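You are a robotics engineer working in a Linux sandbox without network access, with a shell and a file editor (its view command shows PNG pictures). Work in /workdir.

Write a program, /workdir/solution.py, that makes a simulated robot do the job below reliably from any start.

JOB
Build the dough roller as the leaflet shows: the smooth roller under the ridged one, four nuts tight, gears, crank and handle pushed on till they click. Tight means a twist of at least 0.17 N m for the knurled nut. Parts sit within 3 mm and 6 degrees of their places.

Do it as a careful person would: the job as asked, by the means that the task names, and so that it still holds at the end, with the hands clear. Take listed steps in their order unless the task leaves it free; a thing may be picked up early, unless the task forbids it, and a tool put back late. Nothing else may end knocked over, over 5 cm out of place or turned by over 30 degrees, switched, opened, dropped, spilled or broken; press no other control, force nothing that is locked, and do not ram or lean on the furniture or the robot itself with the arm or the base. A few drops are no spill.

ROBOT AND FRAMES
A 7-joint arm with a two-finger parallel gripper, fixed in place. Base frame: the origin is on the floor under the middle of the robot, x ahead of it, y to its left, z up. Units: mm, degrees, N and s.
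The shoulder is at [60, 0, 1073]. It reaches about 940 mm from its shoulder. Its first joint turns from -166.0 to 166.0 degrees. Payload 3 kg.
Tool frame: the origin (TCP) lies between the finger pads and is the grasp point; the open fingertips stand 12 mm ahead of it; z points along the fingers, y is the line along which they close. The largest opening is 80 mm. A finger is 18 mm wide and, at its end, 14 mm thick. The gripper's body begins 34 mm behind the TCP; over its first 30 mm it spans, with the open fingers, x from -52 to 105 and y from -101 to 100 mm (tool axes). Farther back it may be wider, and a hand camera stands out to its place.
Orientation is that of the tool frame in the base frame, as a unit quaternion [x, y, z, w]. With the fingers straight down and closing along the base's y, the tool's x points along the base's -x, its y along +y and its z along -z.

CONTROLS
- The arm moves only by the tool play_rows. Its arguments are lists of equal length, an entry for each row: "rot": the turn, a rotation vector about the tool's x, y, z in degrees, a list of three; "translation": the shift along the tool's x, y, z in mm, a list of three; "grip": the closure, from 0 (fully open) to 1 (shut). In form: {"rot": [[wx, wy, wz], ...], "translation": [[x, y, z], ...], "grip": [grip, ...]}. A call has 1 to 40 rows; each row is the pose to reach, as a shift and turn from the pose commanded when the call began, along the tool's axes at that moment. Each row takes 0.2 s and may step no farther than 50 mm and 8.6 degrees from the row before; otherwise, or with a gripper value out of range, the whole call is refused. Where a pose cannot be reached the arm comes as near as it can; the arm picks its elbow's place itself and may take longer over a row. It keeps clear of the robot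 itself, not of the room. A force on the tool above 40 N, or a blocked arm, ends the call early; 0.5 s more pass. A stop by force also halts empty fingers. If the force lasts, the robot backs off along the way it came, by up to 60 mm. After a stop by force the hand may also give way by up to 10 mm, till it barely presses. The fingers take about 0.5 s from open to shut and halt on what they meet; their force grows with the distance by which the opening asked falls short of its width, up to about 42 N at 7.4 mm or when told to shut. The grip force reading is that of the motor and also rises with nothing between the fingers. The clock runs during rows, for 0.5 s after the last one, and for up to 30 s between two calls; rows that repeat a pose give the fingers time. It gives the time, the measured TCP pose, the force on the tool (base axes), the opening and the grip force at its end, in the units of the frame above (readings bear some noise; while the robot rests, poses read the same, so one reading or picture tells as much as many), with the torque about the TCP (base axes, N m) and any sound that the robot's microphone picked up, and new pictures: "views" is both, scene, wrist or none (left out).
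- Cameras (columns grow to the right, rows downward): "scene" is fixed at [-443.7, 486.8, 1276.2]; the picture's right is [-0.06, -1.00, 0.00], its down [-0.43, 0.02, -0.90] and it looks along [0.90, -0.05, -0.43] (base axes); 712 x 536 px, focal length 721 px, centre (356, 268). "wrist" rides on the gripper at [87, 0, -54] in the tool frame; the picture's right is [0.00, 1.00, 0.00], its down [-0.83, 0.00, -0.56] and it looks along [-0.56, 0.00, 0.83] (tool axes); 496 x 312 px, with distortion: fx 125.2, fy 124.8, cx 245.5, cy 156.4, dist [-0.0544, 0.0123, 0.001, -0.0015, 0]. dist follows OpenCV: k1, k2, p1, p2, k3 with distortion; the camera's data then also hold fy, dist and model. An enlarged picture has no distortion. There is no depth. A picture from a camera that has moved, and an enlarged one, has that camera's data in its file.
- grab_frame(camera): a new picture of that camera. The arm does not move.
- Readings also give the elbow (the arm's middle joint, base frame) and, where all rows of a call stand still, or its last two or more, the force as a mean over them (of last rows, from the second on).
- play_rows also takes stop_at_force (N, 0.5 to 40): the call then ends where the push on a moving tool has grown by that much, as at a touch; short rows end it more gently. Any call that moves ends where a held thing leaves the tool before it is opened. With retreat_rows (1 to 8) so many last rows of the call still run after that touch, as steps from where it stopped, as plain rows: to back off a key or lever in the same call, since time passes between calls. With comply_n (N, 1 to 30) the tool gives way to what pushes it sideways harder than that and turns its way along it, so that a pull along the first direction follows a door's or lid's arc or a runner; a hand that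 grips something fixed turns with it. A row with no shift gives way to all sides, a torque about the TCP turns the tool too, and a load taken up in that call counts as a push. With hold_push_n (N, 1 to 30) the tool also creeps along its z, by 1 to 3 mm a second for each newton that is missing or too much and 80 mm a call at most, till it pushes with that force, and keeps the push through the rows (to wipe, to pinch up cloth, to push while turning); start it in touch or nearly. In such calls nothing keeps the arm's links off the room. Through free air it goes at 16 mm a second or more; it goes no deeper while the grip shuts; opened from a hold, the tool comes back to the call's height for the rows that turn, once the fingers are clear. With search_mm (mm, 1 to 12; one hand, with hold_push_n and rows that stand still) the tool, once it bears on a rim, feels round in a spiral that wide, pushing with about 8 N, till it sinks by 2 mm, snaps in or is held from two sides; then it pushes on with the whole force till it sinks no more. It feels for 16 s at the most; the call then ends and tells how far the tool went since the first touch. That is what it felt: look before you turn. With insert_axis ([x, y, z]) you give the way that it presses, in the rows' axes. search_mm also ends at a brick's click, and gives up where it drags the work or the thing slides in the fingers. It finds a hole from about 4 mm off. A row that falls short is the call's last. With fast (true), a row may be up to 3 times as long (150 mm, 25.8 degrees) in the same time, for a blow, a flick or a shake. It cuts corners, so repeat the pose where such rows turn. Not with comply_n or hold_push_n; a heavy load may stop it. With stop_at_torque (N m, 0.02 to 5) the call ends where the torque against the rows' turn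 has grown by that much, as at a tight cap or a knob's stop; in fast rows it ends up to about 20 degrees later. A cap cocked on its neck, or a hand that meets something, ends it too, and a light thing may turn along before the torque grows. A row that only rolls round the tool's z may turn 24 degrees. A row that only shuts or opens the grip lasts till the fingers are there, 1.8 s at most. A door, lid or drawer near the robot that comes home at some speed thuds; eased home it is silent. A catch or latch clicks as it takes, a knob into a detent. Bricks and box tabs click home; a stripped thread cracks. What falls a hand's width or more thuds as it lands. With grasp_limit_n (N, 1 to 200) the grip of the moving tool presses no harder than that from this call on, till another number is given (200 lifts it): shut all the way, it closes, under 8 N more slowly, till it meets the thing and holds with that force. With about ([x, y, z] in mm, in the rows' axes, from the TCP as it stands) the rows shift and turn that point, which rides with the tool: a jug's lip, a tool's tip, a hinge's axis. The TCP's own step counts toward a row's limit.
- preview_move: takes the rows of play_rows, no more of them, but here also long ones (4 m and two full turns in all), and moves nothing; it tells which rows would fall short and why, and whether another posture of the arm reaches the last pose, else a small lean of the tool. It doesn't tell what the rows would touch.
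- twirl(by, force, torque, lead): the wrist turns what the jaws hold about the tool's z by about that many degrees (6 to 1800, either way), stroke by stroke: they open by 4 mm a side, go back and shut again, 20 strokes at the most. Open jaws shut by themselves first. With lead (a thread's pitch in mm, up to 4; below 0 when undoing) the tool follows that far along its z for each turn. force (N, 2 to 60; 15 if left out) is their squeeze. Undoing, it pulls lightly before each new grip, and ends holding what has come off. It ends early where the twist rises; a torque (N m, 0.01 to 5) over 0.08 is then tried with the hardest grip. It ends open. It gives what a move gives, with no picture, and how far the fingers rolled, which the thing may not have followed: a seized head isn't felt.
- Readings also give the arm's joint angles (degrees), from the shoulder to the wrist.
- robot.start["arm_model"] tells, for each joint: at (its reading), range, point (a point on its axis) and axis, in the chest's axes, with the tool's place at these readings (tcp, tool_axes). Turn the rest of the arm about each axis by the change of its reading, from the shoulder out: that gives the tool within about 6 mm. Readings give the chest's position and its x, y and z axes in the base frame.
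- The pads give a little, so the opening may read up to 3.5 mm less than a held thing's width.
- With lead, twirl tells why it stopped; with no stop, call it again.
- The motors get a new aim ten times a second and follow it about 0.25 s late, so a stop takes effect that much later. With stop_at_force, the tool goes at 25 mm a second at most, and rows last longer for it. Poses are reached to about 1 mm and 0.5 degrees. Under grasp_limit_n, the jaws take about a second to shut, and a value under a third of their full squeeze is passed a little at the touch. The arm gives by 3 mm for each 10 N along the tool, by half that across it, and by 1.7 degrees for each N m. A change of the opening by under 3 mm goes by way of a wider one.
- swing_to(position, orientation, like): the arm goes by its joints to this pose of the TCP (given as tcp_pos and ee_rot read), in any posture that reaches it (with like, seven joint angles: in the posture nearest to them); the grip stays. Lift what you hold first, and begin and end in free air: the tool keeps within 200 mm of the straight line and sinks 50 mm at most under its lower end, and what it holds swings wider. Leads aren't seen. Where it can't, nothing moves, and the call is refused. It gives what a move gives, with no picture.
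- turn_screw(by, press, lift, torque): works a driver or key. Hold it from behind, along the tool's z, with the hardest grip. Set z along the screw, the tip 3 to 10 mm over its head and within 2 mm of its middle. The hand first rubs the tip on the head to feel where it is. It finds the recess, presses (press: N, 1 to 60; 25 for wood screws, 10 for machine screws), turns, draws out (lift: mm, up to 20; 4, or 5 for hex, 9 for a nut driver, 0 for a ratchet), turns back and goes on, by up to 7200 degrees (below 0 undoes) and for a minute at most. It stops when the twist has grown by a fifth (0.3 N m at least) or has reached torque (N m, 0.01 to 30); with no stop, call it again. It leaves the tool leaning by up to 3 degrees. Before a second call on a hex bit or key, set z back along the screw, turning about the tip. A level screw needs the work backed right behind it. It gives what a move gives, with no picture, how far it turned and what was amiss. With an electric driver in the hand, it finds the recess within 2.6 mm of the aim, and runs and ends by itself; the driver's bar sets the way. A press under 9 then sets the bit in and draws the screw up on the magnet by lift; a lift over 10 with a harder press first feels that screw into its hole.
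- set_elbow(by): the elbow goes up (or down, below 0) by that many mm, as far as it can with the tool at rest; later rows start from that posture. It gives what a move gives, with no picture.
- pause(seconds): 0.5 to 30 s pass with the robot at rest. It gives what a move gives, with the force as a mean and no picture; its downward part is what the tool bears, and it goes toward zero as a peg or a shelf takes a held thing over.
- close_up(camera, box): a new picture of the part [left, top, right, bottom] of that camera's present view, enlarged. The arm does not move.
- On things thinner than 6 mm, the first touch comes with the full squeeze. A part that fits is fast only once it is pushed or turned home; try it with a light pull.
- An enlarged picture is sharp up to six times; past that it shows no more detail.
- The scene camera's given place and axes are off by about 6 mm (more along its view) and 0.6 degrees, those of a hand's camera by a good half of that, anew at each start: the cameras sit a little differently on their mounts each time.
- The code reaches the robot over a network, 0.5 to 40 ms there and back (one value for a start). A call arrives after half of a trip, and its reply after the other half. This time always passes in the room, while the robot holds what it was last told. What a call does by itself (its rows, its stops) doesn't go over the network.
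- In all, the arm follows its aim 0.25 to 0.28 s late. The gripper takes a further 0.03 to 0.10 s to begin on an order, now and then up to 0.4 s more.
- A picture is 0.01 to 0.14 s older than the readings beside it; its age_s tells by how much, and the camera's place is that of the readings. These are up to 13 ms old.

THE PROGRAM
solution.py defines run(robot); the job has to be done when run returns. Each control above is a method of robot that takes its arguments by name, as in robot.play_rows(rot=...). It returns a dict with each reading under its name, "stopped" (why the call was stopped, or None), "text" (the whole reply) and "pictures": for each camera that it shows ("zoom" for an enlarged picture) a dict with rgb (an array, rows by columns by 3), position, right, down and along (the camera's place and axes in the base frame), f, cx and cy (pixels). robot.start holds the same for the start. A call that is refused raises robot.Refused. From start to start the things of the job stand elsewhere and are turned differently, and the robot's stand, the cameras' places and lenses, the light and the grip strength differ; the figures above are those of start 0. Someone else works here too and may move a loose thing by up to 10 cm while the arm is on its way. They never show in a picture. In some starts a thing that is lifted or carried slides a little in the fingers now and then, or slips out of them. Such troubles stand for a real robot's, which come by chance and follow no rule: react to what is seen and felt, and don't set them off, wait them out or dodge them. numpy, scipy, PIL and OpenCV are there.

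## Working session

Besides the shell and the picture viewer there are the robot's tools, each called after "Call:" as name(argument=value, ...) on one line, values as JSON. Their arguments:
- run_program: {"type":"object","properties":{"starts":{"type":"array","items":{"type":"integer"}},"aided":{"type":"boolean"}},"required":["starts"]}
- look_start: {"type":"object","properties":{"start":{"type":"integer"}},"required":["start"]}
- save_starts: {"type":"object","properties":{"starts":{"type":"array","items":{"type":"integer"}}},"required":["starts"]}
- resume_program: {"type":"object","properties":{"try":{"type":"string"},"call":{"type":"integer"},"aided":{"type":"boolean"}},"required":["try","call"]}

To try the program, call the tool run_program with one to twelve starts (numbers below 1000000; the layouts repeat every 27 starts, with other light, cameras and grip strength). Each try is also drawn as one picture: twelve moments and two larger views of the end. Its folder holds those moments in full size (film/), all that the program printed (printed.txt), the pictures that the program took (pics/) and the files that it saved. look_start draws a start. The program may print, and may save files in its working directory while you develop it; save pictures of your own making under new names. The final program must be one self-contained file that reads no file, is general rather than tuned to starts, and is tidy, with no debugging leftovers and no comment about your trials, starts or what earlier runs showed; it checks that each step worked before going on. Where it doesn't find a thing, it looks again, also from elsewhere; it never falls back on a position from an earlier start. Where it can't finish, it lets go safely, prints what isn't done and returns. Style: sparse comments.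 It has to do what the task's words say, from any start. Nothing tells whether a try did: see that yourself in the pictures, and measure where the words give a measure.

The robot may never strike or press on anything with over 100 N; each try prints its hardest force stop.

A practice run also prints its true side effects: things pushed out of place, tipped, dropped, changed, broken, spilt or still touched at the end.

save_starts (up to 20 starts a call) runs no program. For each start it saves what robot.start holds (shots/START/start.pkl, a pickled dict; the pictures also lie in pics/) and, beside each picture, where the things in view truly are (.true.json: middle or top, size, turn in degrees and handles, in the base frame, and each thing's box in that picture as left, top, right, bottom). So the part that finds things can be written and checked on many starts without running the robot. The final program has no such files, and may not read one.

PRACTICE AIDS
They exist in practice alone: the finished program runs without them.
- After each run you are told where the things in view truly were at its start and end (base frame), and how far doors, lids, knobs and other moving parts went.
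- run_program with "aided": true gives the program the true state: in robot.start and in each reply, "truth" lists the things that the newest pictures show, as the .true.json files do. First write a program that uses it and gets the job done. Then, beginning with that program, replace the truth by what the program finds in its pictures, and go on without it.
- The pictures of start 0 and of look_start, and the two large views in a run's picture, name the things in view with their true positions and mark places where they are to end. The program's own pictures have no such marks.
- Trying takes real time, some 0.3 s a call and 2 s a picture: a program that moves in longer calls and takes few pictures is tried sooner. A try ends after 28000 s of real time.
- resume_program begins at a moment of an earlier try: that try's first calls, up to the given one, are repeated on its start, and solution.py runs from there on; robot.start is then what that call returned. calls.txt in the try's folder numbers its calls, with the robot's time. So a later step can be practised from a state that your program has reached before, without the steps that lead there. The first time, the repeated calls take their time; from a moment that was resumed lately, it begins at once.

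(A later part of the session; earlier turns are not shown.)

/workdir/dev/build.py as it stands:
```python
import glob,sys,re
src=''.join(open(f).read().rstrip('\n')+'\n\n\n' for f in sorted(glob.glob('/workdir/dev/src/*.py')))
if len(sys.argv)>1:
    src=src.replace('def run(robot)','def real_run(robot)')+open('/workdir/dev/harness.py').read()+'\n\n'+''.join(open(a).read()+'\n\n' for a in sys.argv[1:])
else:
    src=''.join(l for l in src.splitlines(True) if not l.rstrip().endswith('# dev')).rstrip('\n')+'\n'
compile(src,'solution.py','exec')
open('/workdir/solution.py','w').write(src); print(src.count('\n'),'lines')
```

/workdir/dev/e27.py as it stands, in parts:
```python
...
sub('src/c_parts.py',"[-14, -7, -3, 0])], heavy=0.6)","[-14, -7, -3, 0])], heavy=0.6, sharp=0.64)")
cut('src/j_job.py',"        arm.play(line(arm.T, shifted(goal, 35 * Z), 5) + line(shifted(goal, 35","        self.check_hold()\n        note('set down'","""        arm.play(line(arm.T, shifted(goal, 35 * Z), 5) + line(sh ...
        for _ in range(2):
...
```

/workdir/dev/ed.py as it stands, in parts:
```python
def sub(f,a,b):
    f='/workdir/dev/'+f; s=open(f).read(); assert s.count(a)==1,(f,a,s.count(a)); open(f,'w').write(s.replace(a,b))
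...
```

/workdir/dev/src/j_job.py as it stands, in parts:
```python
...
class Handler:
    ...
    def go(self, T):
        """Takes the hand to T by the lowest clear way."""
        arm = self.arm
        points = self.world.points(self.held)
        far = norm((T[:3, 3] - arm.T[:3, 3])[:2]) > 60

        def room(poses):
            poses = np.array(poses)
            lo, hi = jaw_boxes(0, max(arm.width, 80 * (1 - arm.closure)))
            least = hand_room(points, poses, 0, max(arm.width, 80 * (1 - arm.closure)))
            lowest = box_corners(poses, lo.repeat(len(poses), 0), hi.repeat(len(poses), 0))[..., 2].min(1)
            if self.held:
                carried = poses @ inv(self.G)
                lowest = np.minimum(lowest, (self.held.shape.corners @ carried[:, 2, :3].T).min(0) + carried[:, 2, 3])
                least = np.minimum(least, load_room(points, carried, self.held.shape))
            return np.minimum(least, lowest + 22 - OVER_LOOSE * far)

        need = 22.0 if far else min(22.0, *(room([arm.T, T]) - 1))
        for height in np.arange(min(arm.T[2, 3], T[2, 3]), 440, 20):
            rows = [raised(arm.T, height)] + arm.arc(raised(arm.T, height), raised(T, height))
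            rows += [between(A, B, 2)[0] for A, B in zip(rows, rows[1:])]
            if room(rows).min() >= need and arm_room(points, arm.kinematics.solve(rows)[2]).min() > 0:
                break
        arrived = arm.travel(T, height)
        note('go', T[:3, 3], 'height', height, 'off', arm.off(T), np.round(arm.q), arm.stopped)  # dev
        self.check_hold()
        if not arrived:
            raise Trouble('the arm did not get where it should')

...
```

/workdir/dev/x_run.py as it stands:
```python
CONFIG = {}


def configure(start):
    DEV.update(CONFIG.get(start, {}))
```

```bash
cd /workdir/dev; grep -n "def raised" -A4 src/a_geom.py; python - <<'E'
from ed import *
sub('src/j_job.py',"np.arange(min(arm.T[2, 3], T[2, 3]), 440, 20)","np.arange(min(arm.T[2, 3], T[2, 3], 420), 440, 20)")
E
cat src/g_survey.py; python build.py x_run.py; (python mock.py 014_start1 2>&1 | tail -5) & (python mock.py 016_start11 2>&1 | tail -5); wait; sed -n 1,200p mock.py | grep -n "log\|chdir" 
```

```text
60:def raised(T, height):
61-    return shifted(T, max(0.0, height - T[2, 3]) * Z)
62-
63-
64-def angle(a, b):
# ---------------------------------------------------------------- the base and the camera's mount


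class Trouble(Exception):
    """A step that did not work."""


def look_pose(target, R, distance):
    return pose(target - R @ (CAMERA + distance * SIGHT), R)


def around(shape, T, margin):
    return apply(T, shape.corners + margin * np.sign(shape.corners - shape.middle))


def locate_base(arm):
    arm.rebase(arm.to_frame)
    scene, shoulder = View(arm.robot.grab_frame(camera='scene')['pictures']['scene']), arm.kinematics.shoulder
    guesses = find_base([scene, arm.camera], shoulder)
    for attempt, azimuth in enumerate((0, 35, -35, 70, 15, -15, 50, -50)):
        if guesses:
            offset = guesses[0][1][:3, 3] - shoulder
            azimuth, radius = heading(offset) + 8 * (attempt % 3), np.clip(norm(offset[:2]) - 130 + 40 * (attempt % 3), 330, 650)
        else:
            radius = 420
        arm.travel(pose(shoulder + turn(Z, azimuth) @ [radius, 0, 0], tool_axes(azimuth)), shoulder[2])
        guesses = find_base([scene, arm.wide_picture()], shoulder)
        if guesses:
            T = guesses[0][1]
            view = arm.picture(around(BASE, T, 50))
            away = unit(T[:3, 3] - scene.eye)
            fit = max((fit_pose([view], BASE, shifted(T, d * away), (25, 25, 25, 0.5, 0.5, 5),
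                                reaches=(20, 16, 12, 9, 6, 4, 3, 2, 1.2)) for d in (0, -25, 25, -50, 50)), key=lambda f: f.share)
            note('base', guesses[0][0], fit.share, fit.spread, fit.T[:3, 3])  # dev
            if fit.share > 0.72:
                return fit.T
            guesses = guesses[attempt % 2:]
    raise Trouble('the base was not found')


def board_colour(views):
    points = np.array([(x, y, 0) for x in range(-200, 201, 10) for y in range(-120, 121, 10) if abs(x) > 110 or abs(y) > 85])
    rgb = np.vstack([v.rgb[uv[seen, 1], uv[seen, 0]] for v in views for uv, seen in [in_view(v, points)]]).astype(float)
    rgb = rgb[(rgb.max(1) < 245) & (rgb.max(1) > 50)]
    return np.median(rgb / rgb.mean(1, keepdims=True), axis=0)


def touch_plate(arm):
    """By how much the base's plate lies higher than the pictures say."""
    T = max((pose((0, 0, PLATE + 12), tool_axes(spin)) for spin in (0, 180)), key=lambda T: arm.kinematics.solve(T)[1][0])
    arm.aim_opening(0)
    arm.travel(shifted(T, 20 * Z), 200)
    arm.play(line(arm.T, shifted(T, 7 * Z), 4) + line(shifted(T, 7 * Z), shifted(T, -4 * Z), 1), stop_at_force=2)
    arm.push(-Z, 4)
    error = arm.T[2, 3] - T[2, 3]
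    note('touch', error, arm.force)  # dev
    felt = arm.force[2] > 1.5 and abs(error) < 5
    arm.shift(10 * Z)
    arm.aim_opening(80)
    return error if felt else 0.0


def calibrate(arm):
    """Fits the camera's mount and the base together, from all round, and takes the kit's frame."""
    arm.rebase(locate_base(arm))
    views = []
    for spin, lean in ((0, 22), (90, 25), (90, -22), (250, 0), (180, 22)):
        options = [look_pose((0, 0, 70), tool_axes(spin, k * lean * X), distance) for k in (1, 0.5, 0) for distance in (340, 300)]
        T = next((T for T in options if arm.reaches(T)), None)
        if T is not None and arm.travel(T, 230):
            views.append(arm.picture(around(BASE, np.eye(4), 15)))

    def adjust(loose, reaches):
        terms = [(v, BASE, lambda x, v=v: inv(v.given @ arm.mount @ twist(x[6:])) @ twist(x[:6])) for v in views]
        fit = best_fit(terms, loose, 20, 0.9, reaches=reaches)
        note('mount', fit.x, fit.share, fit.spread, len(views))  # dev
        if fit.share < 0.7:
            raise Trouble('the base could not be measured')
        arm.mount = arm.mount @ twist(fit.x[6:])
        rebase(twist(fit.x[:6]))

    def rebase(T):
        arm.rebase(T)
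        for view in views:
            view.given = inv(T) @ view.given
            view.correct(arm.mount)

    adjust((7, 7, 7, 0.3, 0.3, 1.5, 4, 4, 6, 0.5, 0.5, 0.5), (12, 9, 6, 4, 3, 2, 1.2, 0.8, 0.6, 0.6))
    error = touch_plate(arm)
    arm.mount = arm.mount @ pose(-error * np.array([0, np.cross(SIGHT, Y)[2], SIGHT[2]]))
    rebase(pose(error * Z))
    adjust((1, 1, 0.03, 0.03, 0.03, 0.3, 2, 2, 2, 0.3, 0.3, 0.3), (1.5, 1, 0.8, 0.6))
    note('frame', inv(arm.to_frame)[:3, 3], np.degrees(inv(arm.to_frame)[:2, 2]))  # dev
    for view in views:
        view.blockers = []
    arm.cast = board_colour(views)


def survey(arm, stations):
    """Enlarged pictures of the work surface from these (x, spin)."""
    views = []
    for x, spin in stations:
        if not arm.travel(arm.within_reach(pose((x, -20, 300), tool_axes(spin))), 300):
            continue
        for ahead, side in itertools.product((-100, 110), (-170, 170) if spin == 90 else (-70, 70)):
            cell = [(x, -10, 20) + turn(Z, spin) @ [ahead + 130 * a, side + 190 * b, 0] for a, b in SIGNS]
            if abs(np.mean(cell, 0)[0]) < 520:
                views.append(arm.picture(cell))
    return views
2643 lines
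[17 12] hemmed knurled nut [137.65 -35.75   7.  ] True
[244 371] COLLIDE load guard plate -0.75 [ -0.    0.  153.5] (complete install lower settle_guard wiggle play)
016_start11 calls 534 time 844 real 27 built 19
[389 625] plan roller crank False 64.30 [ 21.  -20.5  10. ] c0.8 tilt16 lean(+0.3 -0.1) spin1 z29 op79 sh0 | c0.8 tilt15 lean(-0.0 +0.3) spin90 z19 op79 sh0 |
[392 634] plan roller crank False 64.30 [ 21.  -20.5  10. ] c0.7 tilt16 lean(+0.3 -0.1) spin1 z29 op79 sh0 | c0.8 tilt15 lean(-0.0 +0.3) spin90 z19 op79 sh0 |
[403 656] plan knurled nut False 24.00 [ 5.  0. 11.] c3.5 tilt30 lean(+0.1 +0.5) spin-105 z18 op39 sh0 | c1.7 tilt30 lean(-0.0 -0.5) spin90 z18 op39 sh0 |
[406 667] plan knurled nut False 24.00 [ 5.  0. 11.] c3.1 tilt30 lean(+0.1 +0.5) spin-105 z18 op39 sh0 | c1.7 tilt30 lean(-0.0 -0.5) spin90 z18 op39 sh0 |
014_start1 calls 551 time 909 real 31 built 19
```

```bash
cd /workdir/dev; grep -n "def note" -A8 mock.py | head -20; cp -r src src_025; python build.py x_run.py; df -h /workdir | tail -1
```

```text
15:def note(*a):
16-    if verbose or a[0] in('hemmed','TROUBLE','swing','elbow','COLLIDE','SLOW') or (a[0]=='plan' and not a[2]): print('[%d %.0f]'%(_state['calls'],_state['time']),*map(_fmt,a))
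17-def desc(c):
18-    if not c: return 'None'
19-    t=c.tool
20-    return 'c%.1f tilt%.0f lean(%+.1f %+.1f) spin%.0f z%.0f op%.0f sh%.0f |'%(c.cost,angle(t[:3,2],-Z),t[0,2],t[1,2],spin_of(t),t[2,3],c.opening,c.short)
21-G_.update(_state=_state,note=note,desc=desc,show=lambda *a:None,tail=lambda a:'',DEV={'variant':0,'skip':()},dev_steps=lambda s:s,spoil=lambda k,g:g,probe=lambda *a:False)
22-class Refused(Exception): pass
23-class Robot:
2643 lines
/dev/vda        252G  9.2G   72G  12% /
```

Call:
run_program(starts=[28,34,37,38,44,45,54,56,63,67,68,80])

```text
start 28: the program ran to its end; ended at 2640 s after 1428 calls; force stops 0; side effects: none; picture: runs/025_start28/film.png
truly, at the start (base frame, mm): feed block middle [419.0, 673.0, 790.0], turned -59.0 degrees; outlet ramp middle [193.0, 682.0, 765.0], turned 134.0 degrees; tall block middle [223.0, 538.0, 779.0], turned -87.0 degrees; tall block middle [149.0, 619.0, 748.0], turned 179.0 degrees; middle block middle [295.0, 514.0, 773.0], turned -45.0 degrees; middle block middle [578.0, 686.0, 773.0], turned -104.0 degrees; cap block middle [336.0, 466.0, 764.0], turned -179.0 degrees; cap block middle [501.0, 487.0, 764.0], turned 122.0 degrees; smooth roller middle [494.0, 288.0, 774.0], turned -135.0 degrees; ridged roller middle [661.0, 121.0, 774.0], turned -135.0 degrees; guard plate middle [387.0, 585.0, 772.0], turned -45.0 degrees; gear middle [764.0, 162.0, 772.0], turned -135.0 degrees; gear middle [817.0, 215.0, 772.0], turned -135.0 degrees; roller crank middle [854.0, 137.0, 771.0], turned -135.0 degrees; crank handle middle [804.0, 70.0, 767.0], turned -135.0 degrees; knurled nut middle [911.0, 220.0, 759.0], turned 141.0 degrees
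truly, at the end (base frame, mm): feed block middle [644.0, 430.0, 806.0], turned -45.0 degrees; outlet ramp middle [576.0, 364.0, 793.0], turned -45.0 degrees; tall block middle [558.0, 450.0, 795.0], turned -45.0 degrees; tall block middle [662.0, 344.0, 795.0], turned 135.0 degrees; middle block middle [557.0, 449.0, 844.0], turned -45.0 degrees; middle block middle [664.0, 344.0, 844.0], turned -45.0 degrees; cap block middle [557.0, 450.0, 877.0], turned 135.0 degrees; cap block middle [664.0, 344.0, 877.0], turned 134.0 degrees; smooth roller middle [621.0, 386.0, 823.0], turned -135.0 degrees; ridged roller middle [615.0, 392.0, 865.0], turned -135.0 degrees; guard plate middle [610.0, 398.0, 902.0], turned -45.0 degrees; gear middle [676.0, 331.0, 823.0], turned 45.0 degrees; gear middle [676.0, 331.0, 865.0], turned -135.0 degrees; roller crank middle [686.0, 300.0, 808.0], turned -135.0 degrees; crank handle middle [686.0, 276.0, 790.0], turned -140.0 degrees; knurled nut middle [682.0, 363.0, 900.0], turned -100.0 degrees

start 34: the program ran to its end; ended at 2033 s after 847 calls; force stops 0; side effects: none; picture: runs/025_start34/film.png
truly, at the start (base frame, mm): feed block middle [264.0, 733.0, 790.0], turned 158.0 degrees; outlet ramp middle [404.0, 599.0, 777.0], turned -165.0 degrees; tall block middle [181.0, 623.0, 779.0], turned -71.0 degrees; tall block middle [113.0, 512.0, 779.0], turned 110.0 degrees; middle block middle [22.0, 559.0, 761.0], turned -125.0 degrees; middle block middle [449.0, 514.0, 773.0], turned -5.0 degrees; cap block middle [240.0, 366.0, 764.0], turned 75.0 degrees; cap block middle [376.0, 450.0, 764.0], turned -28.0 degrees; smooth roller middle [388.0, 252.0, 774.0], turned -135.0 degrees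; ridged roller middle [555.0, 85.0, 774.0], turned -135.0 degrees; guard plate middle [281.0, 550.0, 772.0], turned -45.0 degrees; gear middle [658.0, 126.0, 772.0], turned -135.0 degrees; gear middle [711.0, 179.0, 772.0], turned -135.0 degrees; roller crank middle [748.0, 102.0, 771.0], turned -135.0 degrees; crank handle middle [698.0, 34.0, 767.0], turned -135.0 degrees; knurled nut middle [647.0, 314.0, 759.0], turned 120.0 degrees
truly, at the end (base frame, mm): feed block middle [537.0, 396.0, 806.0], turned 135.0 degrees; outlet ramp middle [468.0, 328.0, 793.0], turned -45.0 degrees; tall block middle [555.0, 310.0, 795.0], turned 135.0 degrees; tall block middle [449.0, 416.0, 795.0], turned 135.0 degrees; middle block middle [449.0, 416.0, 844.0], turned -45.0 degrees; middle block middle [556.0, 309.0, 844.0], turned 135.0 degrees; cap block middle [555.0, 309.0, 877.0], turned 135.0 degrees; cap block middle [450.0, 416.0, 877.0], turned -45.0 degrees; smooth roller middle [513.0, 352.0, 823.0], turned 45.0 degrees; ridged roller middle [507.0, 359.0, 865.0], turned 45.0 degrees; guard plate middle [502.0, 362.0, 902.0], turned -45.0 degrees; gear middle [569.0, 297.0, 823.0], turned 45.0 degrees; gear middle [569.0, 297.0, 865.0], turned -135.0 degrees; roller crank middle [590.0, 277.0, 802.0], turned 45.0 degrees; crank handle middle [603.0, 267.0, 777.0], turned -135.0 degrees; knurled nut middle [430.0, 397.0, 899.0], turned 127.0 degrees

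start 37: the program ran to its end; ended at 2548 s after 1473 calls; force stops 0; side effects: none; picture: runs/025_start37/film.png
truly, at the start (base frame, mm): feed block middle [216.0, 484.0, 790.0], turned -47.0 degrees; outlet ramp middle [566.0, 530.0, 777.0], turned 132.0 degrees; tall block middle [319.0, 452.0, 779.0], turned 118.0 degrees; tall block middle [202.0, 605.0, 767.0], turned -62.0 degrees; middle block middle [415.0, 356.0, 773.0], turned 127.0 degrees; middle block middle [473.0, 405.0, 773.0], turned 48.0 degrees; cap block middle [382.0, 396.0, 764.0], turned 168.0 degrees; cap block middle [486.0, 300.0, 764.0], turned -143.0 degrees; smooth roller middle [494.0, 217.0, 774.0], turned -135.0 degrees; ridged roller middle [661.0, 50.0, 774.0], turned -135.0 degrees; guard plate middle [387.0, 514.0, 772.0], turned -45.0 degrees; gear middle [764.0, 91.0, 772.0], turned -135.0 degrees; gear middle [817.0, 144.0, 772.0], turned -135.0 degrees; roller crank middle [855.0, 66.0, 771.0], turned -135.0 degrees; crank handle middle [804.0, -1.0, 767.0], turned -135.0 degrees; knurled nut middle [742.0, 265.0, 759.0], turned 72.0 degrees
truly, at the end (base frame, mm): feed block middle [643.0, 360.0, 806.0], turned -45.0 degrees; outlet ramp middle [575.0, 293.0, 793.0], turned -45.0 degrees; tall block middle [662.0, 274.0, 795.0], turned -45.0 degrees; tall block middle [557.0, 379.0, 795.0], turned -45.0 degrees; middle block middle [556.0, 379.0, 844.0], turned 135.0 degrees; middle block middle [662.0, 274.0, 844.0], turned 135.0 degrees; cap block middle [662.0, 272.0, 877.0], turned 135.0 degrees; cap block middle [556.0, 379.0, 877.0], turned 134.0 degrees; smooth roller middle [620.0, 316.0, 823.0], turned -135.0 degrees;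 ridged roller middle [614.0, 322.0, 865.0], turned -135.0 degrees; guard plate middle [609.0, 326.0, 902.0], turned -46.0 degrees; gear middle [675.0, 260.0, 823.0], turned 45.0 degrees; gear middle [675.0, 260.0, 865.0], turned -135.0 degrees; roller crank middle [685.0, 229.0, 807.0], turned -135.0 degrees; crank handle middle [685.0, 205.0, 789.0], turned 45.0 degrees; knurled nut middle [643.0, 254.0, 900.0], turned -93.0 degrees

start 38: the program ran to its end; ended at 2370 s after 1337 calls; force stops 0; side effects: none; picture: runs/025_start38/film.png
truly, at the start (base frame, mm): feed block middle [183.0, 768.0, 787.0], turned 164.0 degrees; outlet ramp middle [371.0, 643.0, 777.0], turned 64.0 degrees; tall block middle [89.0, 671.0, 775.0], turned 63.0 degrees; tall block middle [320.0, 744.0, 779.0], turned 48.0 degrees; middle block middle [136.0, 506.0, 773.0], turned 145.0 degrees; middle block middle [225.0, 379.0, 773.0], turned 42.0 degrees; cap block middle [112.0, 576.0, 764.0], turned -149.0 degrees; cap block middle [341.0, 499.0, 764.0], turned -65.0 degrees; smooth roller middle [352.0, 287.0, 774.0], turned -135.0 degrees; ridged roller middle [520.0, 120.0, 774.0], turned -135.0 degrees; guard plate middle [245.0, 585.0, 772.0], turned -45.0 degrees; gear middle [622.0, 161.0, 772.0], turned -135.0 degrees; gear middle [675.0, 214.0, 772.0], turned -135.0 degrees; roller crank middle [713.0, 137.0, 771.0], turned -135.0 degrees; crank handle middle [662.0, 69.0, 767.0], turned -135.0 degrees; knurled nut middle [541.0, 275.0, 759.0], turned 57.0 degrees
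truly, at the end (base frame, mm): feed block middle [502.0, 430.0, 806.0], turned 135.0 degrees; outlet ramp middle [435.0, 363.0, 793.0], turned -45.0 degrees; tall block middle [520.0, 343.0, 795.0], turned 135.0 degrees; tall block middle [415.0, 449.0, 795.0], turned -45.0 degrees; middle block middle [415.0, 450.0, 844.0], turned 135.0 degrees; middle block middle [522.0, 343.0, 844.0], turned -45.0 degrees; cap block middle [415.0, 450.0, 877.0], turned 135.0 degrees; cap block middle [521.0, 344.0, 877.0], turned -45.0 degrees; smooth roller middle [479.0, 386.0, 823.0], turned 45.0 degrees; ridged roller middle [473.0, 392.0, 865.0], turned -135.0 degrees; guard plate middle [469.0, 397.0, 902.0], turned -45.0 degrees; gear middle [534.0, 330.0, 823.0], turned 45.0 degrees; gear middle [535.0, 330.0, 865.0], turned -135.0 degrees; roller crank middle [550.0, 305.0, 803.0], turned -135.0 degrees; crank handle middle [557.0, 288.0, 779.0], turned 45.0 degrees; knurled nut middle [502.0, 325.0, 900.0], turned -48.0 degrees

start 44: the program ran to its end; ended at 2418 s after 1363 calls; force stops 0; side effects: none; picture: runs/025_start44/film.png
truly, at the start (base frame, mm): feed block middle [312.0, 814.0, 790.0], turned -48.0 degrees; outlet ramp middle [489.0, 672.0, 777.0], turned -143.0 degrees; tall block middle [154.0, 760.0, 773.0], turned 67.0 degrees; tall block middle [153.0, 585.0, 779.0], turned -45.0 degrees; middle block middle [141.0, 619.0, 773.0], turned 131.0 degrees; middle block middle [90.0, 702.0, 761.0], turned 147.0 degrees; cap block middle [40.0, 619.0, 760.0], turned 17.0 degrees; cap block middle [379.0, 533.0, 764.0], turned 88.0 degrees; smooth roller middle [388.0, 323.0, 774.0], turned -135.0 degrees; ridged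 roller middle [555.0, 156.0, 774.0], turned -135.0 degrees; guard plate middle [281.0, 620.0, 772.0], turned -45.0 degrees; gear middle [658.0, 197.0, 772.0], turned -135.0 degrees; gear middle [711.0, 250.0, 772.0], turned -135.0 degrees; roller crank middle [748.0, 172.0, 771.0], turned -135.0 degrees; crank handle middle [698.0, 105.0, 767.0], turned -135.0 degrees; knurled nut middle [527.0, 568.0, 759.0], turned -65.0 degrees
truly, at the end (base frame, mm): feed block middle [537.0, 466.0, 806.0], turned -45.0 degrees; outlet ramp middle [469.0, 398.0, 793.0], turned -45.0 degrees; tall block middle [556.0, 379.0, 795.0], turned 135.0 degrees; tall block middle [449.0, 485.0, 795.0], turned -46.0 degrees; middle block middle [450.0, 485.0, 844.0], turned 135.0 degrees; middle block middle [556.0, 379.0, 844.0], turned 135.0 degrees; cap block middle [450.0, 485.0, 877.0], turned -45.0 degrees; cap block middle [557.0, 379.0, 877.0], turned 135.0 degrees; smooth roller middle [513.0, 421.0, 823.0], turned 45.0 degrees; ridged roller middle [507.0, 428.0, 865.0], turned -135.0 degrees; guard plate middle [503.0, 431.0, 902.0], turned -45.0 degrees; gear middle [569.0, 366.0, 823.0], turned 45.0 degrees; gear middle [569.0, 366.0, 865.0], turned -135.0 degrees; roller crank middle [593.0, 349.0, 802.0], turned 45.0 degrees; crank handle middle [609.0, 341.0, 778.0], turned 45.0 degrees; knurled nut middle [469.0, 504.0, 900.0], turned -138.0 degrees

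start 45: the program ran to its end; ended at 2417 s after 1360 calls; force stops 0; side effects: none; picture: runs/025_start45/film.png
truly, at the start (base frame, mm): feed block middle [292.0, 743.0, 786.0], turned -2.0 degrees; outlet ramp middle [540.0, 567.0, 777.0], turned 56.0 degrees; tall block middle [114.0, 568.0, 774.0], turned 76.0 degrees; tall block middle [223.0, 620.0, 779.0], turned -121.0 degrees; middle block middle [210.0, 473.0, 773.0], turned 108.0 degrees; middle block middle [487.0, 687.0, 773.0], turned 27.0 degrees; cap block middle [286.0, 429.0, 764.0], turned -59.0 degrees; cap block middle [366.0, 373.0, 764.0], turned -45.0 degrees; smooth roller middle [459.0, 252.0, 774.0], turned -135.0 degrees; ridged roller middle [626.0, 85.0, 774.0], turned -135.0 degrees; guard plate middle [351.0, 549.0, 772.0], turned -45.0 degrees; gear middle [728.0, 126.0, 772.0], turned -135.0 degrees; gear middle [781.0, 179.0, 772.0], turned -135.0 degrees; roller crank middle [819.0, 101.0, 771.0], turned -135.0 degrees; crank handle middle [769.0, 34.0, 767.0], turned -135.0 degrees; knurled nut middle [718.0, 233.0, 759.0], turned 156.0 degrees
truly, at the end (base frame, mm): feed block middle [608.0, 396.0, 806.0], turned -45.0 degrees; outlet ramp middle [541.0, 327.0, 793.0], turned -45.0 degrees; tall block middle [521.0, 414.0, 795.0], turned -45.0 degrees; tall block middle [626.0, 308.0, 795.0], turned -45.0 degrees; middle block middle [522.0, 414.0, 844.0], turned 135.0 degrees; middle block middle [627.0, 308.0, 844.0], turned -45.0 degrees; cap block middle [627.0, 308.0, 877.0], turned -45.0 degrees; cap block middle [521.0, 415.0, 877.0], turned -45.0 degrees; smooth roller middle [584.0, 350.0, 823.0], turned 45.0 degrees; ridged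 roller middle [578.0, 357.0, 865.0], turned -135.0 degrees; guard plate middle [574.0, 362.0, 902.0], turned -45.0 degrees; gear middle [640.0, 294.0, 823.0], turned 45.0 degrees; gear middle [640.0, 295.0, 865.0], turned -135.0 degrees; roller crank middle [653.0, 268.0, 804.0], turned -135.0 degrees; crank handle middle [658.0, 248.0, 781.0], turned 45.0 degrees; knurled nut middle [540.0, 434.0, 900.0], turned 132.0 degrees

start 54: the program ran to its end; ended at 1896 s after 855 calls; force stops 0; side effects: none; picture: runs/025_start54/film.png
truly, at the start (base frame, mm): feed block middle [287.0, 744.0, 786.0], turned 102.0 degrees; outlet ramp middle [536.0, 643.0, 777.0], turned 120.0 degrees; tall block middle [165.0, 659.0, 767.0], turned 150.0 degrees; tall block middle [508.0, 507.0, 779.0], turned 2.0 degrees; middle block middle [269.0, 475.0, 773.0], turned -119.0 degrees; middle block middle [447.0, 405.0, 773.0], turned -146.0 degrees; cap block middle [449.0, 708.0, 764.0], turned -13.0 degrees; cap block middle [684.0, 268.0, 764.0], turned -15.0 degrees; smooth roller middle [494.0, 288.0, 774.0], turned -135.0 degrees; ridged roller middle [661.0, 121.0, 774.0], turned -135.0 degrees; guard plate middle [387.0, 585.0, 772.0], turned -45.0 degrees; gear middle [764.0, 162.0, 772.0], turned -135.0 degrees; gear middle [817.0, 215.0, 772.0], turned -135.0 degrees; roller crank middle [854.0, 137.0, 771.0], turned -135.0 degrees; crank handle middle [804.0, 70.0, 767.0], turned -135.0 degrees; knurled nut middle [800.0, 241.0, 759.0], turned -139.0 degrees
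truly, at the end (base frame, mm): feed block middle [643.0, 431.0, 806.0], turned 135.0 degrees; outlet ramp middle [576.0, 364.0, 793.0], turned -45.0 degrees; tall block middle [662.0, 344.0, 795.0], turned 135.0 degrees; tall block middle [557.0, 450.0, 795.0], turned -45.0 degrees; middle block middle [557.0, 450.0, 844.0], turned -46.0 degrees; middle block middle [662.0, 345.0, 844.0], turned 135.0 degrees; cap block middle [557.0, 451.0, 877.0], turned -45.0 degrees; cap block middle [662.0, 344.0, 877.0], turned -45.0 degrees; smooth roller middle [620.0, 387.0, 823.0], turned -135.0 degrees; ridged roller middle [614.0, 393.0, 865.0], turned -135.0 degrees; guard plate middle [610.0, 397.0, 902.0], turned -45.0 degrees; gear middle [675.0, 331.0, 823.0], turned 45.0 degrees; gear middle [676.0, 331.0, 865.0], turned -135.0 degrees; roller crank middle [685.0, 300.0, 808.0], turned -135.0 degrees; crank handle middle [685.0, 276.0, 790.0], turned 45.0 degrees; knurled nut middle [537.0, 431.0, 900.0], turned -174.0 degrees

start 56: the program ran to its end; ended at 2098 s after 1045 calls; force stops 0; side effects: none; picture: runs/025_start56/film.png
truly, at the start (base frame, mm): feed block middle [406.0, 632.0, 790.0], turned -4.0 degrees; outlet ramp middle [499.0, 557.0, 777.0], turned 45.0 degrees; tall block middle [102.0, 448.0, 779.0], turned -72.0 degrees; tall block middle [166.0, 647.0, 748.0], turned -3.0 degrees; middle block middle [515.0, 451.0, 773.0], turned -170.0 degrees; middle block middle [191.0, 403.0, 773.0], turned -103.0 degrees; cap block middle [259.0, 337.0, 764.0], turned -45.0 degrees; cap block middle [346.0, 539.0, 764.0], turned -175.0 degrees; smooth roller middle [388.0, 181.0, 774.0], turned -135.0 degrees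; ridged roller middle [555.0, 14.0, 774.0], turned -135.0 degrees; guard plate middle [281.0, 479.0, 772.0], turned -45.0 degrees; gear middle [658.0, 55.0, 772.0], turned -135.0 degrees; gear middle [711.0, 108.0, 772.0], turned -135.0 degrees; roller crank middle [748.0, 31.0, 771.0], turned -135.0 degrees; crank handle middle [698.0, -37.0, 767.0], turned -135.0 degrees; knurled nut middle [614.0, 133.0, 759.0], turned -122.0 degrees
truly, at the end (base frame, mm): feed block middle [537.0, 326.0, 806.0], turned -46.0 degrees; outlet ramp middle [470.0, 258.0, 793.0], turned -45.0 degrees; tall block middle [450.0, 345.0, 795.0], turned -45.0 degrees; tall block middle [556.0, 238.0, 795.0], turned -45.0 degrees; middle block middle [556.0, 238.0, 844.0], turned 135.0 degrees; middle block middle [450.0, 345.0, 844.0], turned -45.0 degrees; cap block middle [451.0, 345.0, 877.0], turned -45.0 degrees; cap block middle [555.0, 238.0, 877.0], turned 135.0 degrees; smooth roller middle [513.0, 281.0, 823.0], turned 45.0 degrees; ridged roller middle [507.0, 287.0, 865.0], turned -135.0 degrees; guard plate middle [503.0, 292.0, 902.0], turned -46.0 degrees; gear middle [569.0, 225.0, 823.0], turned 45.0 degrees; gear middle [569.0, 225.0, 865.0], turned -135.0 degrees; roller crank middle [592.0, 209.0, 802.0], turned 45.0 degrees; crank handle middle [609.0, 201.0, 778.0], turned -135.0 degrees; knurled nut middle [469.0, 364.0, 900.0], turned -144.0 degrees

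start 63: the program ran to its end; ended at 2224 s after 1094 calls; force stops 0; side effects: none; picture: runs/025_start63/film.png
truly, at the start (base frame, mm): feed block middle [447.0, 620.0, 790.0], turned -48.0 degrees; outlet ramp middle [597.0, 507.0, 777.0], turned 65.0 degrees; tall block middle [182.0, 653.0, 748.0], turned -121.0 degrees; tall block middle [174.0, 516.0, 779.0], turned -31.0 degrees; middle block middle [388.0, 364.0, 773.0], turned 149.0 degrees; middle block middle [305.0, 313.0, 773.0], turned -46.0 degrees; cap block middle [242.0, 407.0, 764.0], turned 41.0 degrees; cap block middle [81.0, 572.0, 752.0], turned -130.0 degrees; smooth roller middle [423.0, 217.0, 774.0], turned -135.0 degrees; ridged roller middle [590.0, 50.0, 774.0], turned -135.0 degrees; guard plate middle [316.0, 514.0, 772.0], turned -45.0 degrees; gear middle [693.0, 91.0, 772.0], turned -135.0 degrees; gear middle [746.0, 144.0, 772.0], turned -135.0 degrees; roller crank middle [784.0, 66.0, 771.0], turned -135.0 degrees; crank handle middle [733.0, -1.0, 767.0], turned -135.0 degrees; knurled nut middle [803.0, -78.0, 747.0], turned 12.0 degrees
truly, at the end (base frame, mm): feed block middle [572.0, 361.0, 806.0], turned -45.0 degrees; outlet ramp middle [504.0, 293.0, 793.0], turned -44.0 degrees; tall block middle [592.0, 273.0, 795.0], turned -45.0 degrees; tall block middle [486.0, 380.0, 795.0], turned 134.0 degrees; middle block middle [592.0, 273.0, 844.0], turned 135.0 degrees; middle block middle [486.0, 380.0, 844.0], turned -45.0 degrees; cap block middle [485.0, 380.0, 877.0], turned 136.0 degrees; cap block middle [592.0, 274.0, 877.0], turned -45.0 degrees; smooth roller middle [549.0, 316.0, 823.0], turned 45.0 degrees; ridged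 roller middle [543.0, 322.0, 865.0], turned -135.0 degrees; guard plate middle [539.0, 326.0, 902.0], turned -45.0 degrees; gear middle [605.0, 260.0, 865.0], turned 45.0 degrees; gear middle [605.0, 260.0, 823.0], turned 45.0 degrees; roller crank middle [620.0, 235.0, 803.0], turned -135.0 degrees; crank handle middle [627.0, 218.0, 779.0], turned 45.0 degrees; knurled nut middle [611.0, 293.0, 900.0], turned -70.0 degrees

start 67: the program ran to its end; ended at 1779 s after 787 calls; force stops 0; side effects: none; picture: runs/025_start67/film.png
truly, at the start (base frame, mm): feed block middle [333.0, 764.0, 790.0], turned 127.0 degrees; outlet ramp middle [503.0, 564.0, 777.0], turned 97.0 degrees; tall block middle [109.0, 523.0, 779.0], turned -44.0 degrees; tall block middle [167.0, 492.0, 779.0], turned -4.0 degrees; middle block middle [127.0, 634.0, 761.0], turned -31.0 degrees; middle block middle [254.0, 414.0, 773.0], turned 150.0 degrees; cap block middle [369.0, 566.0, 764.0], turned -120.0 degrees; cap block middle [571.0, 218.0, 764.0], turned -32.0 degrees; smooth roller middle [388.0, 252.0, 774.0], turned -135.0 degrees; ridged roller middle [555.0, 85.0, 774.0], turned -135.0 degrees; guard plate middle [281.0, 550.0, 772.0], turned -45.0 degrees; gear middle [658.0, 126.0, 772.0], turned -135.0 degrees; gear middle [711.0, 179.0, 772.0], turned -135.0 degrees; roller crank middle [748.0, 102.0, 771.0], turned -135.0 degrees; crank handle middle [698.0, 34.0, 767.0], turned -135.0 degrees; knurled nut middle [691.0, 314.0, 759.0], turned 37.0 degrees
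truly, at the end (base frame, mm): feed block middle [537.0, 395.0, 806.0], turned 135.0 degrees; outlet ramp middle [469.0, 328.0, 793.0], turned -45.0 degrees; tall block middle [450.0, 415.0, 795.0], turned -45.0 degrees; tall block middle [556.0, 309.0, 795.0], turned -45.0 degrees; middle block middle [555.0, 309.0, 844.0], turned -45.0 degrees; middle block middle [450.0, 415.0, 844.0], turned 135.0 degrees; cap block middle [450.0, 415.0, 877.0], turned -45.0 degrees; cap block middle [555.0, 309.0, 877.0], turned -45.0 degrees; smooth roller middle [514.0, 351.0, 823.0], turned -135.0 degrees; ridged roller middle [507.0, 358.0, 865.0], turned -135.0 degrees; guard plate middle [502.0, 362.0, 902.0], turned -45.0 degrees; gear middle [569.0, 296.0, 823.0], turned 45.0 degrees; gear middle [569.0, 296.0, 865.0], turned -135.0 degrees; roller crank middle [580.0, 266.0, 807.0], turned -135.0 degrees; crank handle middle [580.0, 242.0, 788.0], turned 45.0 degrees; knurled nut middle [537.0, 290.0, 900.0], turned 8.0 degrees

start 68: the program ran to its end; ended at 2491 s after 1418 calls; force stops 0; side effects: none; picture: runs/025_start68/film.png
truly, at the start (base frame, mm): feed block middle [259.0, 764.0, 790.0], turned -123.0 degrees; outlet ramp middle [342.0, 702.0, 777.0], turned 94.0 degrees; tall block middle [98.0, 583.0, 779.0], turned -96.0 degrees; tall block middle [206.0, 845.0, 777.0], turned -161.0 degrees; middle block middle [171.0, 403.0, 773.0], turned -122.0 degrees; middle block middle [24.0, 673.0, 761.0], turned -52.0 degrees; cap block middle [308.0, 522.0, 764.0], turned 179.0 degrees; cap block middle [452.0, 658.0, 764.0], turned -1.0 degrees; smooth roller middle [317.0, 323.0, 774.0], turned -135.0 degrees; ridged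 roller middle [484.0, 156.0, 774.0], turned -135.0 degrees; guard plate middle [210.0, 620.0, 772.0], turned -45.0 degrees; gear middle [587.0, 197.0, 772.0], turned -135.0 degrees; gear middle [640.0, 250.0, 772.0], turned -135.0 degrees; roller crank middle [678.0, 172.0, 771.0], turned -135.0 degrees; crank handle middle [627.0, 105.0, 767.0], turned -135.0 degrees; knurled nut middle [607.0, 355.0, 759.0], turned 161.0 degrees
truly, at the end (base frame, mm): feed block middle [466.0, 467.0, 806.0], turned 134.0 degrees; outlet ramp middle [399.0, 400.0, 793.0], turned -46.0 degrees; tall block middle [380.0, 486.0, 795.0], turned 134.0 degrees; tall block middle [486.0, 380.0, 795.0], turned 135.0 degrees; middle block middle [486.0, 380.0, 844.0], turned -45.0 degrees; middle block middle [379.0, 486.0, 844.0], turned -45.0 degrees; cap block middle [486.0, 380.0, 877.0], turned 136.0 degrees; cap block middle [380.0, 486.0, 877.0], turned -45.0 degrees; smooth roller middle [443.0, 422.0, 823.0], turned 45.0 degrees; ridged roller middle [437.0, 428.0, 865.0], turned -135.0 degrees; guard plate middle [432.0, 432.0, 902.0], turned -45.0 degrees; gear middle [499.0, 366.0, 823.0], turned -135.0 degrees; gear middle [499.0, 366.0, 865.0], turned -135.0 degrees; roller crank middle [512.0, 339.0, 804.0], turned -135.0 degrees; crank handle middle [516.0, 319.0, 782.0], turned 45.0 degrees; knurled nut middle [399.0, 505.0, 900.0], turned 133.0 degrees

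start 80: the program ran to its end; ended at 2544 s after 1425 calls; force stops 0; side effects: none; picture: runs/025_start80/film.png
truly, at the start (base frame, mm): feed block middle [764.0, -315.0, 790.0], turned 41.0 degrees; outlet ramp middle [733.0, -525.0, 777.0], turned 28.0 degrees; tall block middle [731.0, -219.0, 775.0], turned -28.0 degrees; tall block middle [692.0, -142.0, 767.0], turned 72.0 degrees; middle block middle [521.0, -257.0, 773.0], turned 71.0 degrees; middle block middle [612.0, -502.0, 773.0], turned 70.0 degrees; cap block middle [382.0, -469.0, 764.0], turned -50.0 degrees; cap block middle [588.0, -241.0, 764.0], turned 58.0 degrees; smooth roller middle [323.0, -458.0, 774.0], turned 135.0 degrees; ridged roller middle [156.0, -626.0, 774.0], turned 135.0 degrees; guard plate middle [620.0, -351.0, 772.0], turned -135.0 degrees; gear middle [197.0, -728.0, 772.0], turned 135.0 degrees; gear middle [250.0, -781.0, 772.0], turned 135.0 degrees; roller crank middle [172.0, -819.0, 771.0], turned 135.0 degrees; crank handle middle [105.0, -769.0, 767.0], turned 135.0 degrees; knurled nut middle [253.0, -832.0, 759.0], turned -140.0 degrees
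truly, at the end (base frame, mm): feed block middle [467.0, -609.0, 806.0], turned 45.0 degrees; outlet ramp middle [399.0, -541.0, 793.0], turned -135.0 degrees; tall block middle [380.0, -627.0, 795.0], turned 45.0 degrees; tall block middle [487.0, -521.0, 795.0], turned 45.0 degrees; middle block middle [486.0, -521.0, 844.0], turned 45.0 degrees; middle block middle [379.0, -626.0, 844.0], turned -135.0 degrees; cap block middle [380.0, -626.0, 877.0], turned -135.0 degrees; cap block middle [486.0, -521.0, 877.0], turned 44.0 degrees; smooth roller middle [422.0, -584.0, 823.0], turned 135.0 degrees; ridged roller middle [428.0, -578.0, 865.0], turned 135.0 degrees; guard plate middle [432.0, -574.0, 902.0], turned -135.0 degrees; gear middle [366.0, -640.0, 865.0], turned 135.0 degrees; gear middle [366.0, -639.0, 823.0], turned -45.0 degrees; roller crank middle [336.0, -650.0, 807.0], turned 135.0 degrees; crank handle middle [313.0, -650.0, 788.0], turned -45.0 degrees; knurled nut middle [399.0, -646.0, 900.0], turned -93.0 degrees
```

```bash
cd /workdir/runs; for r in 025_*; do echo "== $r press:$(grep -c 'hardest press\|leant' $r/texts.txt) snaps:$(grep -c 'heard.*snap' $r/texts.txt) other:$(grep '^heard' $r/texts.txt | grep -v 'snap$' | sort | uniq -c | tr '\n' ' ') printed:$(wc -c < $r/printed.txt) squeeze:$(grep -m1 cinch $r/log.txt | awk '{print $6}') cinch: $(grep cinch $r/log.txt | awk '{printf "%s ",$5}')"; grep "TROUBLE\|relocate\|\] swing" $r/log.txt | cut -c1-100; done; grep -h "settled" 025_*/log.txt | sed -E 's/  +/ /g' | cut -c1-130; grep -h "\] left" 025_start{28,80,37}/log.txt | sed -E 's/  +/ /g' | awk 'NR%15>11||NR%15==0' | cut -c1-100
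```

```text
== 025_start28 press:0 snaps:4 other:      2 heard: thud  printed:0 squeeze:22.70 cinch: 0.16 0.21 0.18 0.13 0.12 0.14 0.17 0.15 
[46 90 181] TROUBLE the knurled nut slipped out
[70 131 207] TROUBLE the feed block is not where it was
[222 393 384] TROUBLE the middle block slipped out
[334 573 510] TROUBLE the guard plate slipped out
[357 613 535] TROUBLE the guard plate slipped out
[1334 2453 2948] TROUBLE the roller crank slipped out
== 025_start34 press:0 snaps:4 other:      1 heard: thud  printed:0 squeeze:44.90 cinch: 0.28 0.21 0.32 0.30 
[229 414 376] TROUBLE the ridged roller slipped out
[545 1307 1314] TROUBLE the knurled nut is not where it was
[648 1602 1566] relocate 0.86 3034 [-0.   -0.97 -0.12] -0.05
[760 1841 1868] relocate 0.82 2997 [-1.11 -0.96 -0.01] 0.07
[786 1922 1960] TROUBLE the crank handle did not go into its place
[806 1964 1989] TROUBLE the crank handle did not go into its place
== 025_start37 press:0 snaps:4 other: printed:0 squeeze:26.50 cinch: 0.18 0.12 0.18 0.16 0.15 0.14 0.17 0.19 0.17 0.19 
[759 1217 1489] TROUBLE the knurled nut slipped out
== 025_start38 press:0 snaps:4 other: printed:0 squeeze:24.90 cinch: 0.17 0.20 0.17 0.18 0.18 0.16 0.16 0.17 
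[318 545 498] TROUBLE the knurled nut did not go into its place
== 025_start44 press:0 snaps:4 other: printed:0 squeeze:22.70 cinch: 0.16 0.17 0.17 0.15 0.18 0.14 0.18 0.20 
[57 107 197] TROUBLE the knurled nut is not where it was
== 025_start45 press:0 snaps:4 other: printed:0 squeeze:21.90 cinch: 0.15 0.13 0.16 0.15 0.14 0.14 0.13 0.15 
[1318 2350 2869] relocate 0.90 3035 [ 0.2  -1.   -0.03] -0.09
== 025_start54 press:0 snaps:4 other:      1 heard: thud  printed:0 squeeze:44.60 cinch: 0.32 0.31 0.30 0.36 
[61 113 194] TROUBLE the outlet ramp slipped out
[82 158 230] TROUBLE the outlet ramp slipped out
[169 324 335] TROUBLE the tall block slipped out
== 025_start56 press:0 snaps:4 other:      2 heard: thud  printed:0 squeeze:28.00 cinch: 0.20 0.15 0.19 0.20 0.18 0.21 
[60 115 202] TROUBLE the knurled nut slipped out
[295 514 450] TROUBLE the cap block slipped out
[445 892 880] TROUBLE the knurled nut slipped out
== 025_start63 press:0 snaps:4 other:      3 heard: thud  printed:0 squeeze:29.80 cinch: 0.18 0.20 0.20 0.19 0.25 0.22 
[49 93 187] TROUBLE the outlet ramp slipped out
[89 181 266] TROUBLE the feed block slipped out
[213 403 407] TROUBLE the middle block slipped out
[273 502 464] TROUBLE the cap block slipped out
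[289 527 481] TROUBLE the cap block is not where it was
[864 1697 1921] TROUBLE the knurled nut did not go into its place
[892 1741 1954] TROUBLE the knurled nut did not go into its place
[905 1769 1973] TROUBLE the knurled nut slipped out
[972 2016 2206] TROUBLE the gear slipped out
[1067 2184 2326] TROUBLE the fingers did not get hold of the crank handle
== 025_start67 press:0 snaps:4 other:      1 heard: thud  printed:0 squeeze:37.00 cinch: 0.22 0.21 0.21 0.22 
[63 128 209] TROUBLE the fingers did not get hold of the knurled nut
[74 148 222] TROUBLE the knurled nut slipped out
== 025_start68 press:0 snaps:4 other:      1 heard: thud  printed:0 squeeze:20.90 cinch: 0.12 0.12 0.13 0.15 0.12 0.10 0.15 0.13 
[122 234 286] TROUBLE the tall block is not where it was
[264 462 426] TROUBLE the cap block slipped out
[1328 2333 2776] TROUBLE the roller crank slipped out
[1354 2386 2815] TROUBLE the roller crank did not go into its place
[1372 2413 2833] relocate 0.80 3050 [ 0.05 -0.84 -0.2 ] -0.09
== 025_start80 press:0 snaps:4 other: printed:0 squeeze:22.60 cinch: 0.13 0.18 0.16 0.17 0.16 0.14 0.16 0.17 
[62 131 218] TROUBLE the fingers did not get hold of the outlet ramp
[1322 2358 2925] relocate 0.91 3027 [-0.25 -0.74 -0.16] -0.23
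[386 672 599] settled [-0.04 1.68 -0.83] 1.10 [ 0.69 -2.58 -0.22] 
[323 576 492] settled [ 0.88 -0.43 -0.35] 0.50 [-0.07 -0.2 -0.21] 
[301 534 518] settled [-0.59 0.6 -0.6 ] 0.59 [-0.41 -0.23 4.69] 
[284 487 459] settled [ 0.65 1.56 -0.17] 0.41 [-2.8 -2.8 4.62] 
[304 517 477] settled [ 0.8 -0.25 -0.25] 0.21 [0.39 5.13 1.79] 
[303 551 506] settled [-0.33 0.56 -0.53] 0.33 [ 0.17 -0.77 3.03] 
[363 641 548] settled [ 0.66 0.96 -0.74] 0.62 [ 0.54 -2.17 4.74] 
[372 648 542] settled [-0.35 0.71 -0.33] 0.50 [-0.7 -0.5 4.48] 
[359 662 593] settled [ 0.23 0.08 -1.17] 0.46 [0.21 0.73 4.45] 
[309 548 510] settled [-0.59 -0.11 -0.69] 0.22 [-0.12 0.85 3.23] 
[314 547 499] settled [ 0.58 -0.53 -0.41] 1.14 [-0.93 3.15 -2.67] 
[333 600 523] settled [ 0.62 -0.68 -0.94] 0.54 [-0.79 0.35 0.14] 
[1298 2386 2903] left [ 34.06 -18.81 19.18] [ 0.02 -0.35 0. ] 
[1321 2427 2929] left [-0.67 1.14 44.84] [-0.3 -0.01 0.22] 
[1396 2591 3036] left [ -2.78 -29.26 33.48] [-0.16 -0.12 -0.25] 
[1423 2633 3074] left [ -2.39 -10.87 43.46] [ 0.08 -0.18 -0.1 ] 
[1333 2377 2939] left [ 18.6 -28.8 27.43] [0.08 0.08 0.05] 
[1355 2416 2966] left [ 0.15 6.54 44.82] [ 0.37 -0.27 0.31] 
[1391 2486 3010] left [ 16.95 -24.63 30.05] [-0.07 -0.14 -0.13] 
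[1420 2538 3044] left [ -2.76 -13.32 43.88] [-0.07 -0.39 0.51] 
[1384 2394 2946] left [ 19.39 -28.13 27.94] [ 0.17 -0.07 -0.09] 
[1406 2432 2972] left [ 0.46 -6.64 45.22] [-0.06 -0.19 0.28] 
[1442 2501 3015] left [ -1.71 -28.93 34.38] [ 0.1 -0.49 0. ] 
[1468 2542 3043] left [ -1.97 -13.38 42.98] [-0.5 -0.16 0.04] 
```

```bash
cd /workdir/runs; grep -B2 -A1 "PROBE" 02*/log.txt | sed -E 's/  +/ /g; s/\/log.txt//' | cut -c1-330 | head -40; cd ../dev; W=330 ./L 025_start68 | grep "twirl\|cinch" | head -12
```

```text
[336 645 592] twirl [-0.64 0.97 10.72] [-0.06 -0.04 0.06] 34.90 102.40 fingers rolled: 1090.0 | strokes: 7
[339 721 671] twirl [-0.01 1.18 8.32] [0.27 0.08 -0.15] 35.30 57.90 fingers rolled: 1045.0 | strokes: 8 | stopped: the twist at the wrist rose to the torque asked for
[444 836 910] cinch 0.12 20.90 48.50 [0.05 0.03 -0.01 -0.08 -0.04 -0.06 -0.06 -0.12 -0.11 0.09 0.06 0.12 0.13 0.11 0.13 0.08 0.02 0.02 -0. -0.03] [23.1 23.2 23.2 23.2 23.1 22.8 22.9 22.1 22. 21.9 21.9 21.8 22.5 22.6 22.6 23. 23.1 23.4 23.4 23.]
[548 957 1115] cinch 0.12 21.20 47.70 [0.07 0.11 0.08 -0.04 -0.02 -0.04 -0.12 -0.07 -0.09 -0.12 -0.04 0.13 0.11 0.09 0.09 0.06 0.06 0.03 0.04 0.02] [23.2 22.9 23. 23.4 23.4 22.9 23. 22.8 22.4 21.9 21.8 21.8 22. 22.5 22.7 23. 23.1 23.2 23.1 23.1]
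[569 1047 1178] twirl [-0.53 1.42 13.39] [-0.05 0.05 0.01] 36.90 103.90 fingers rolled: 960.0 | strokes: 6
[572 1115 1237] twirl [-0.11 1.13 8.59] [-0.21 -0.01 -0.25] 34.90 103.50 fingers rolled: 1080.0 | strokes: 7
[575 1139 1257] twirl [-0.04 1.35 8.19] [0.02 -0.05 -0.07] 35.00 32.20 fingers rolled: 148.0 | strokes: 3 | stopped: the twist at the wrist rose to the torque asked for
[680 1252 1413] cinch 0.13 21.00 46.50 [-0.08 -0.09 0.09 0.11 0.12 0.14 0.05 0.15 -0. -0. -0.05 -0.04 -0.07 -0.07 -0.11 -0.1 -0.08 0.11 0.18 0.13] [22.4 22. 22. 22.3 22.3 22.6 23.1 23.2 23.3 23.3 23.3 23.2 23.1 22.8 22.5 22. 21.6 21.6 22.1 22.1]
[784 1372 1574] cinch 0.15 20.90 47.30 [-0.15 -0.04 0.1 0.16 0.13 0.12 0.11 0.07 -0.01 0.07 -0. 0. 0.02 -0.04 -0.08 -0.09 -0.2 0.1 0.18 0.05] [22. 21.7 21.7 22.1 21.9 22.6 22.7 23.1 23.2 23.1 23.1 23.2 23.1 22.9 22.8 22.3 22.3 22.2 22. 22.2]
[805 1470 1638] twirl [-0.31 0.67 10.92] [-0.18 0.29 -0.02] 36.60 98.90 fingers rolled: 1150.0 | strokes: 7
[808 1548 1719] twirl [-0.17 0.52 8.62] [0.05 0.18 0.01] 35.60 19.20 fingers rolled: 1035.0 | strokes: 8
[811 1560 1773] twirl [0.18 1.44 8.42] [-0.09 0.05 0.12] 36.00 25.60 fingers rolled: 2.0 | strokes: 2 | stopped: the twist at the wrist rose to the torque asked for
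```

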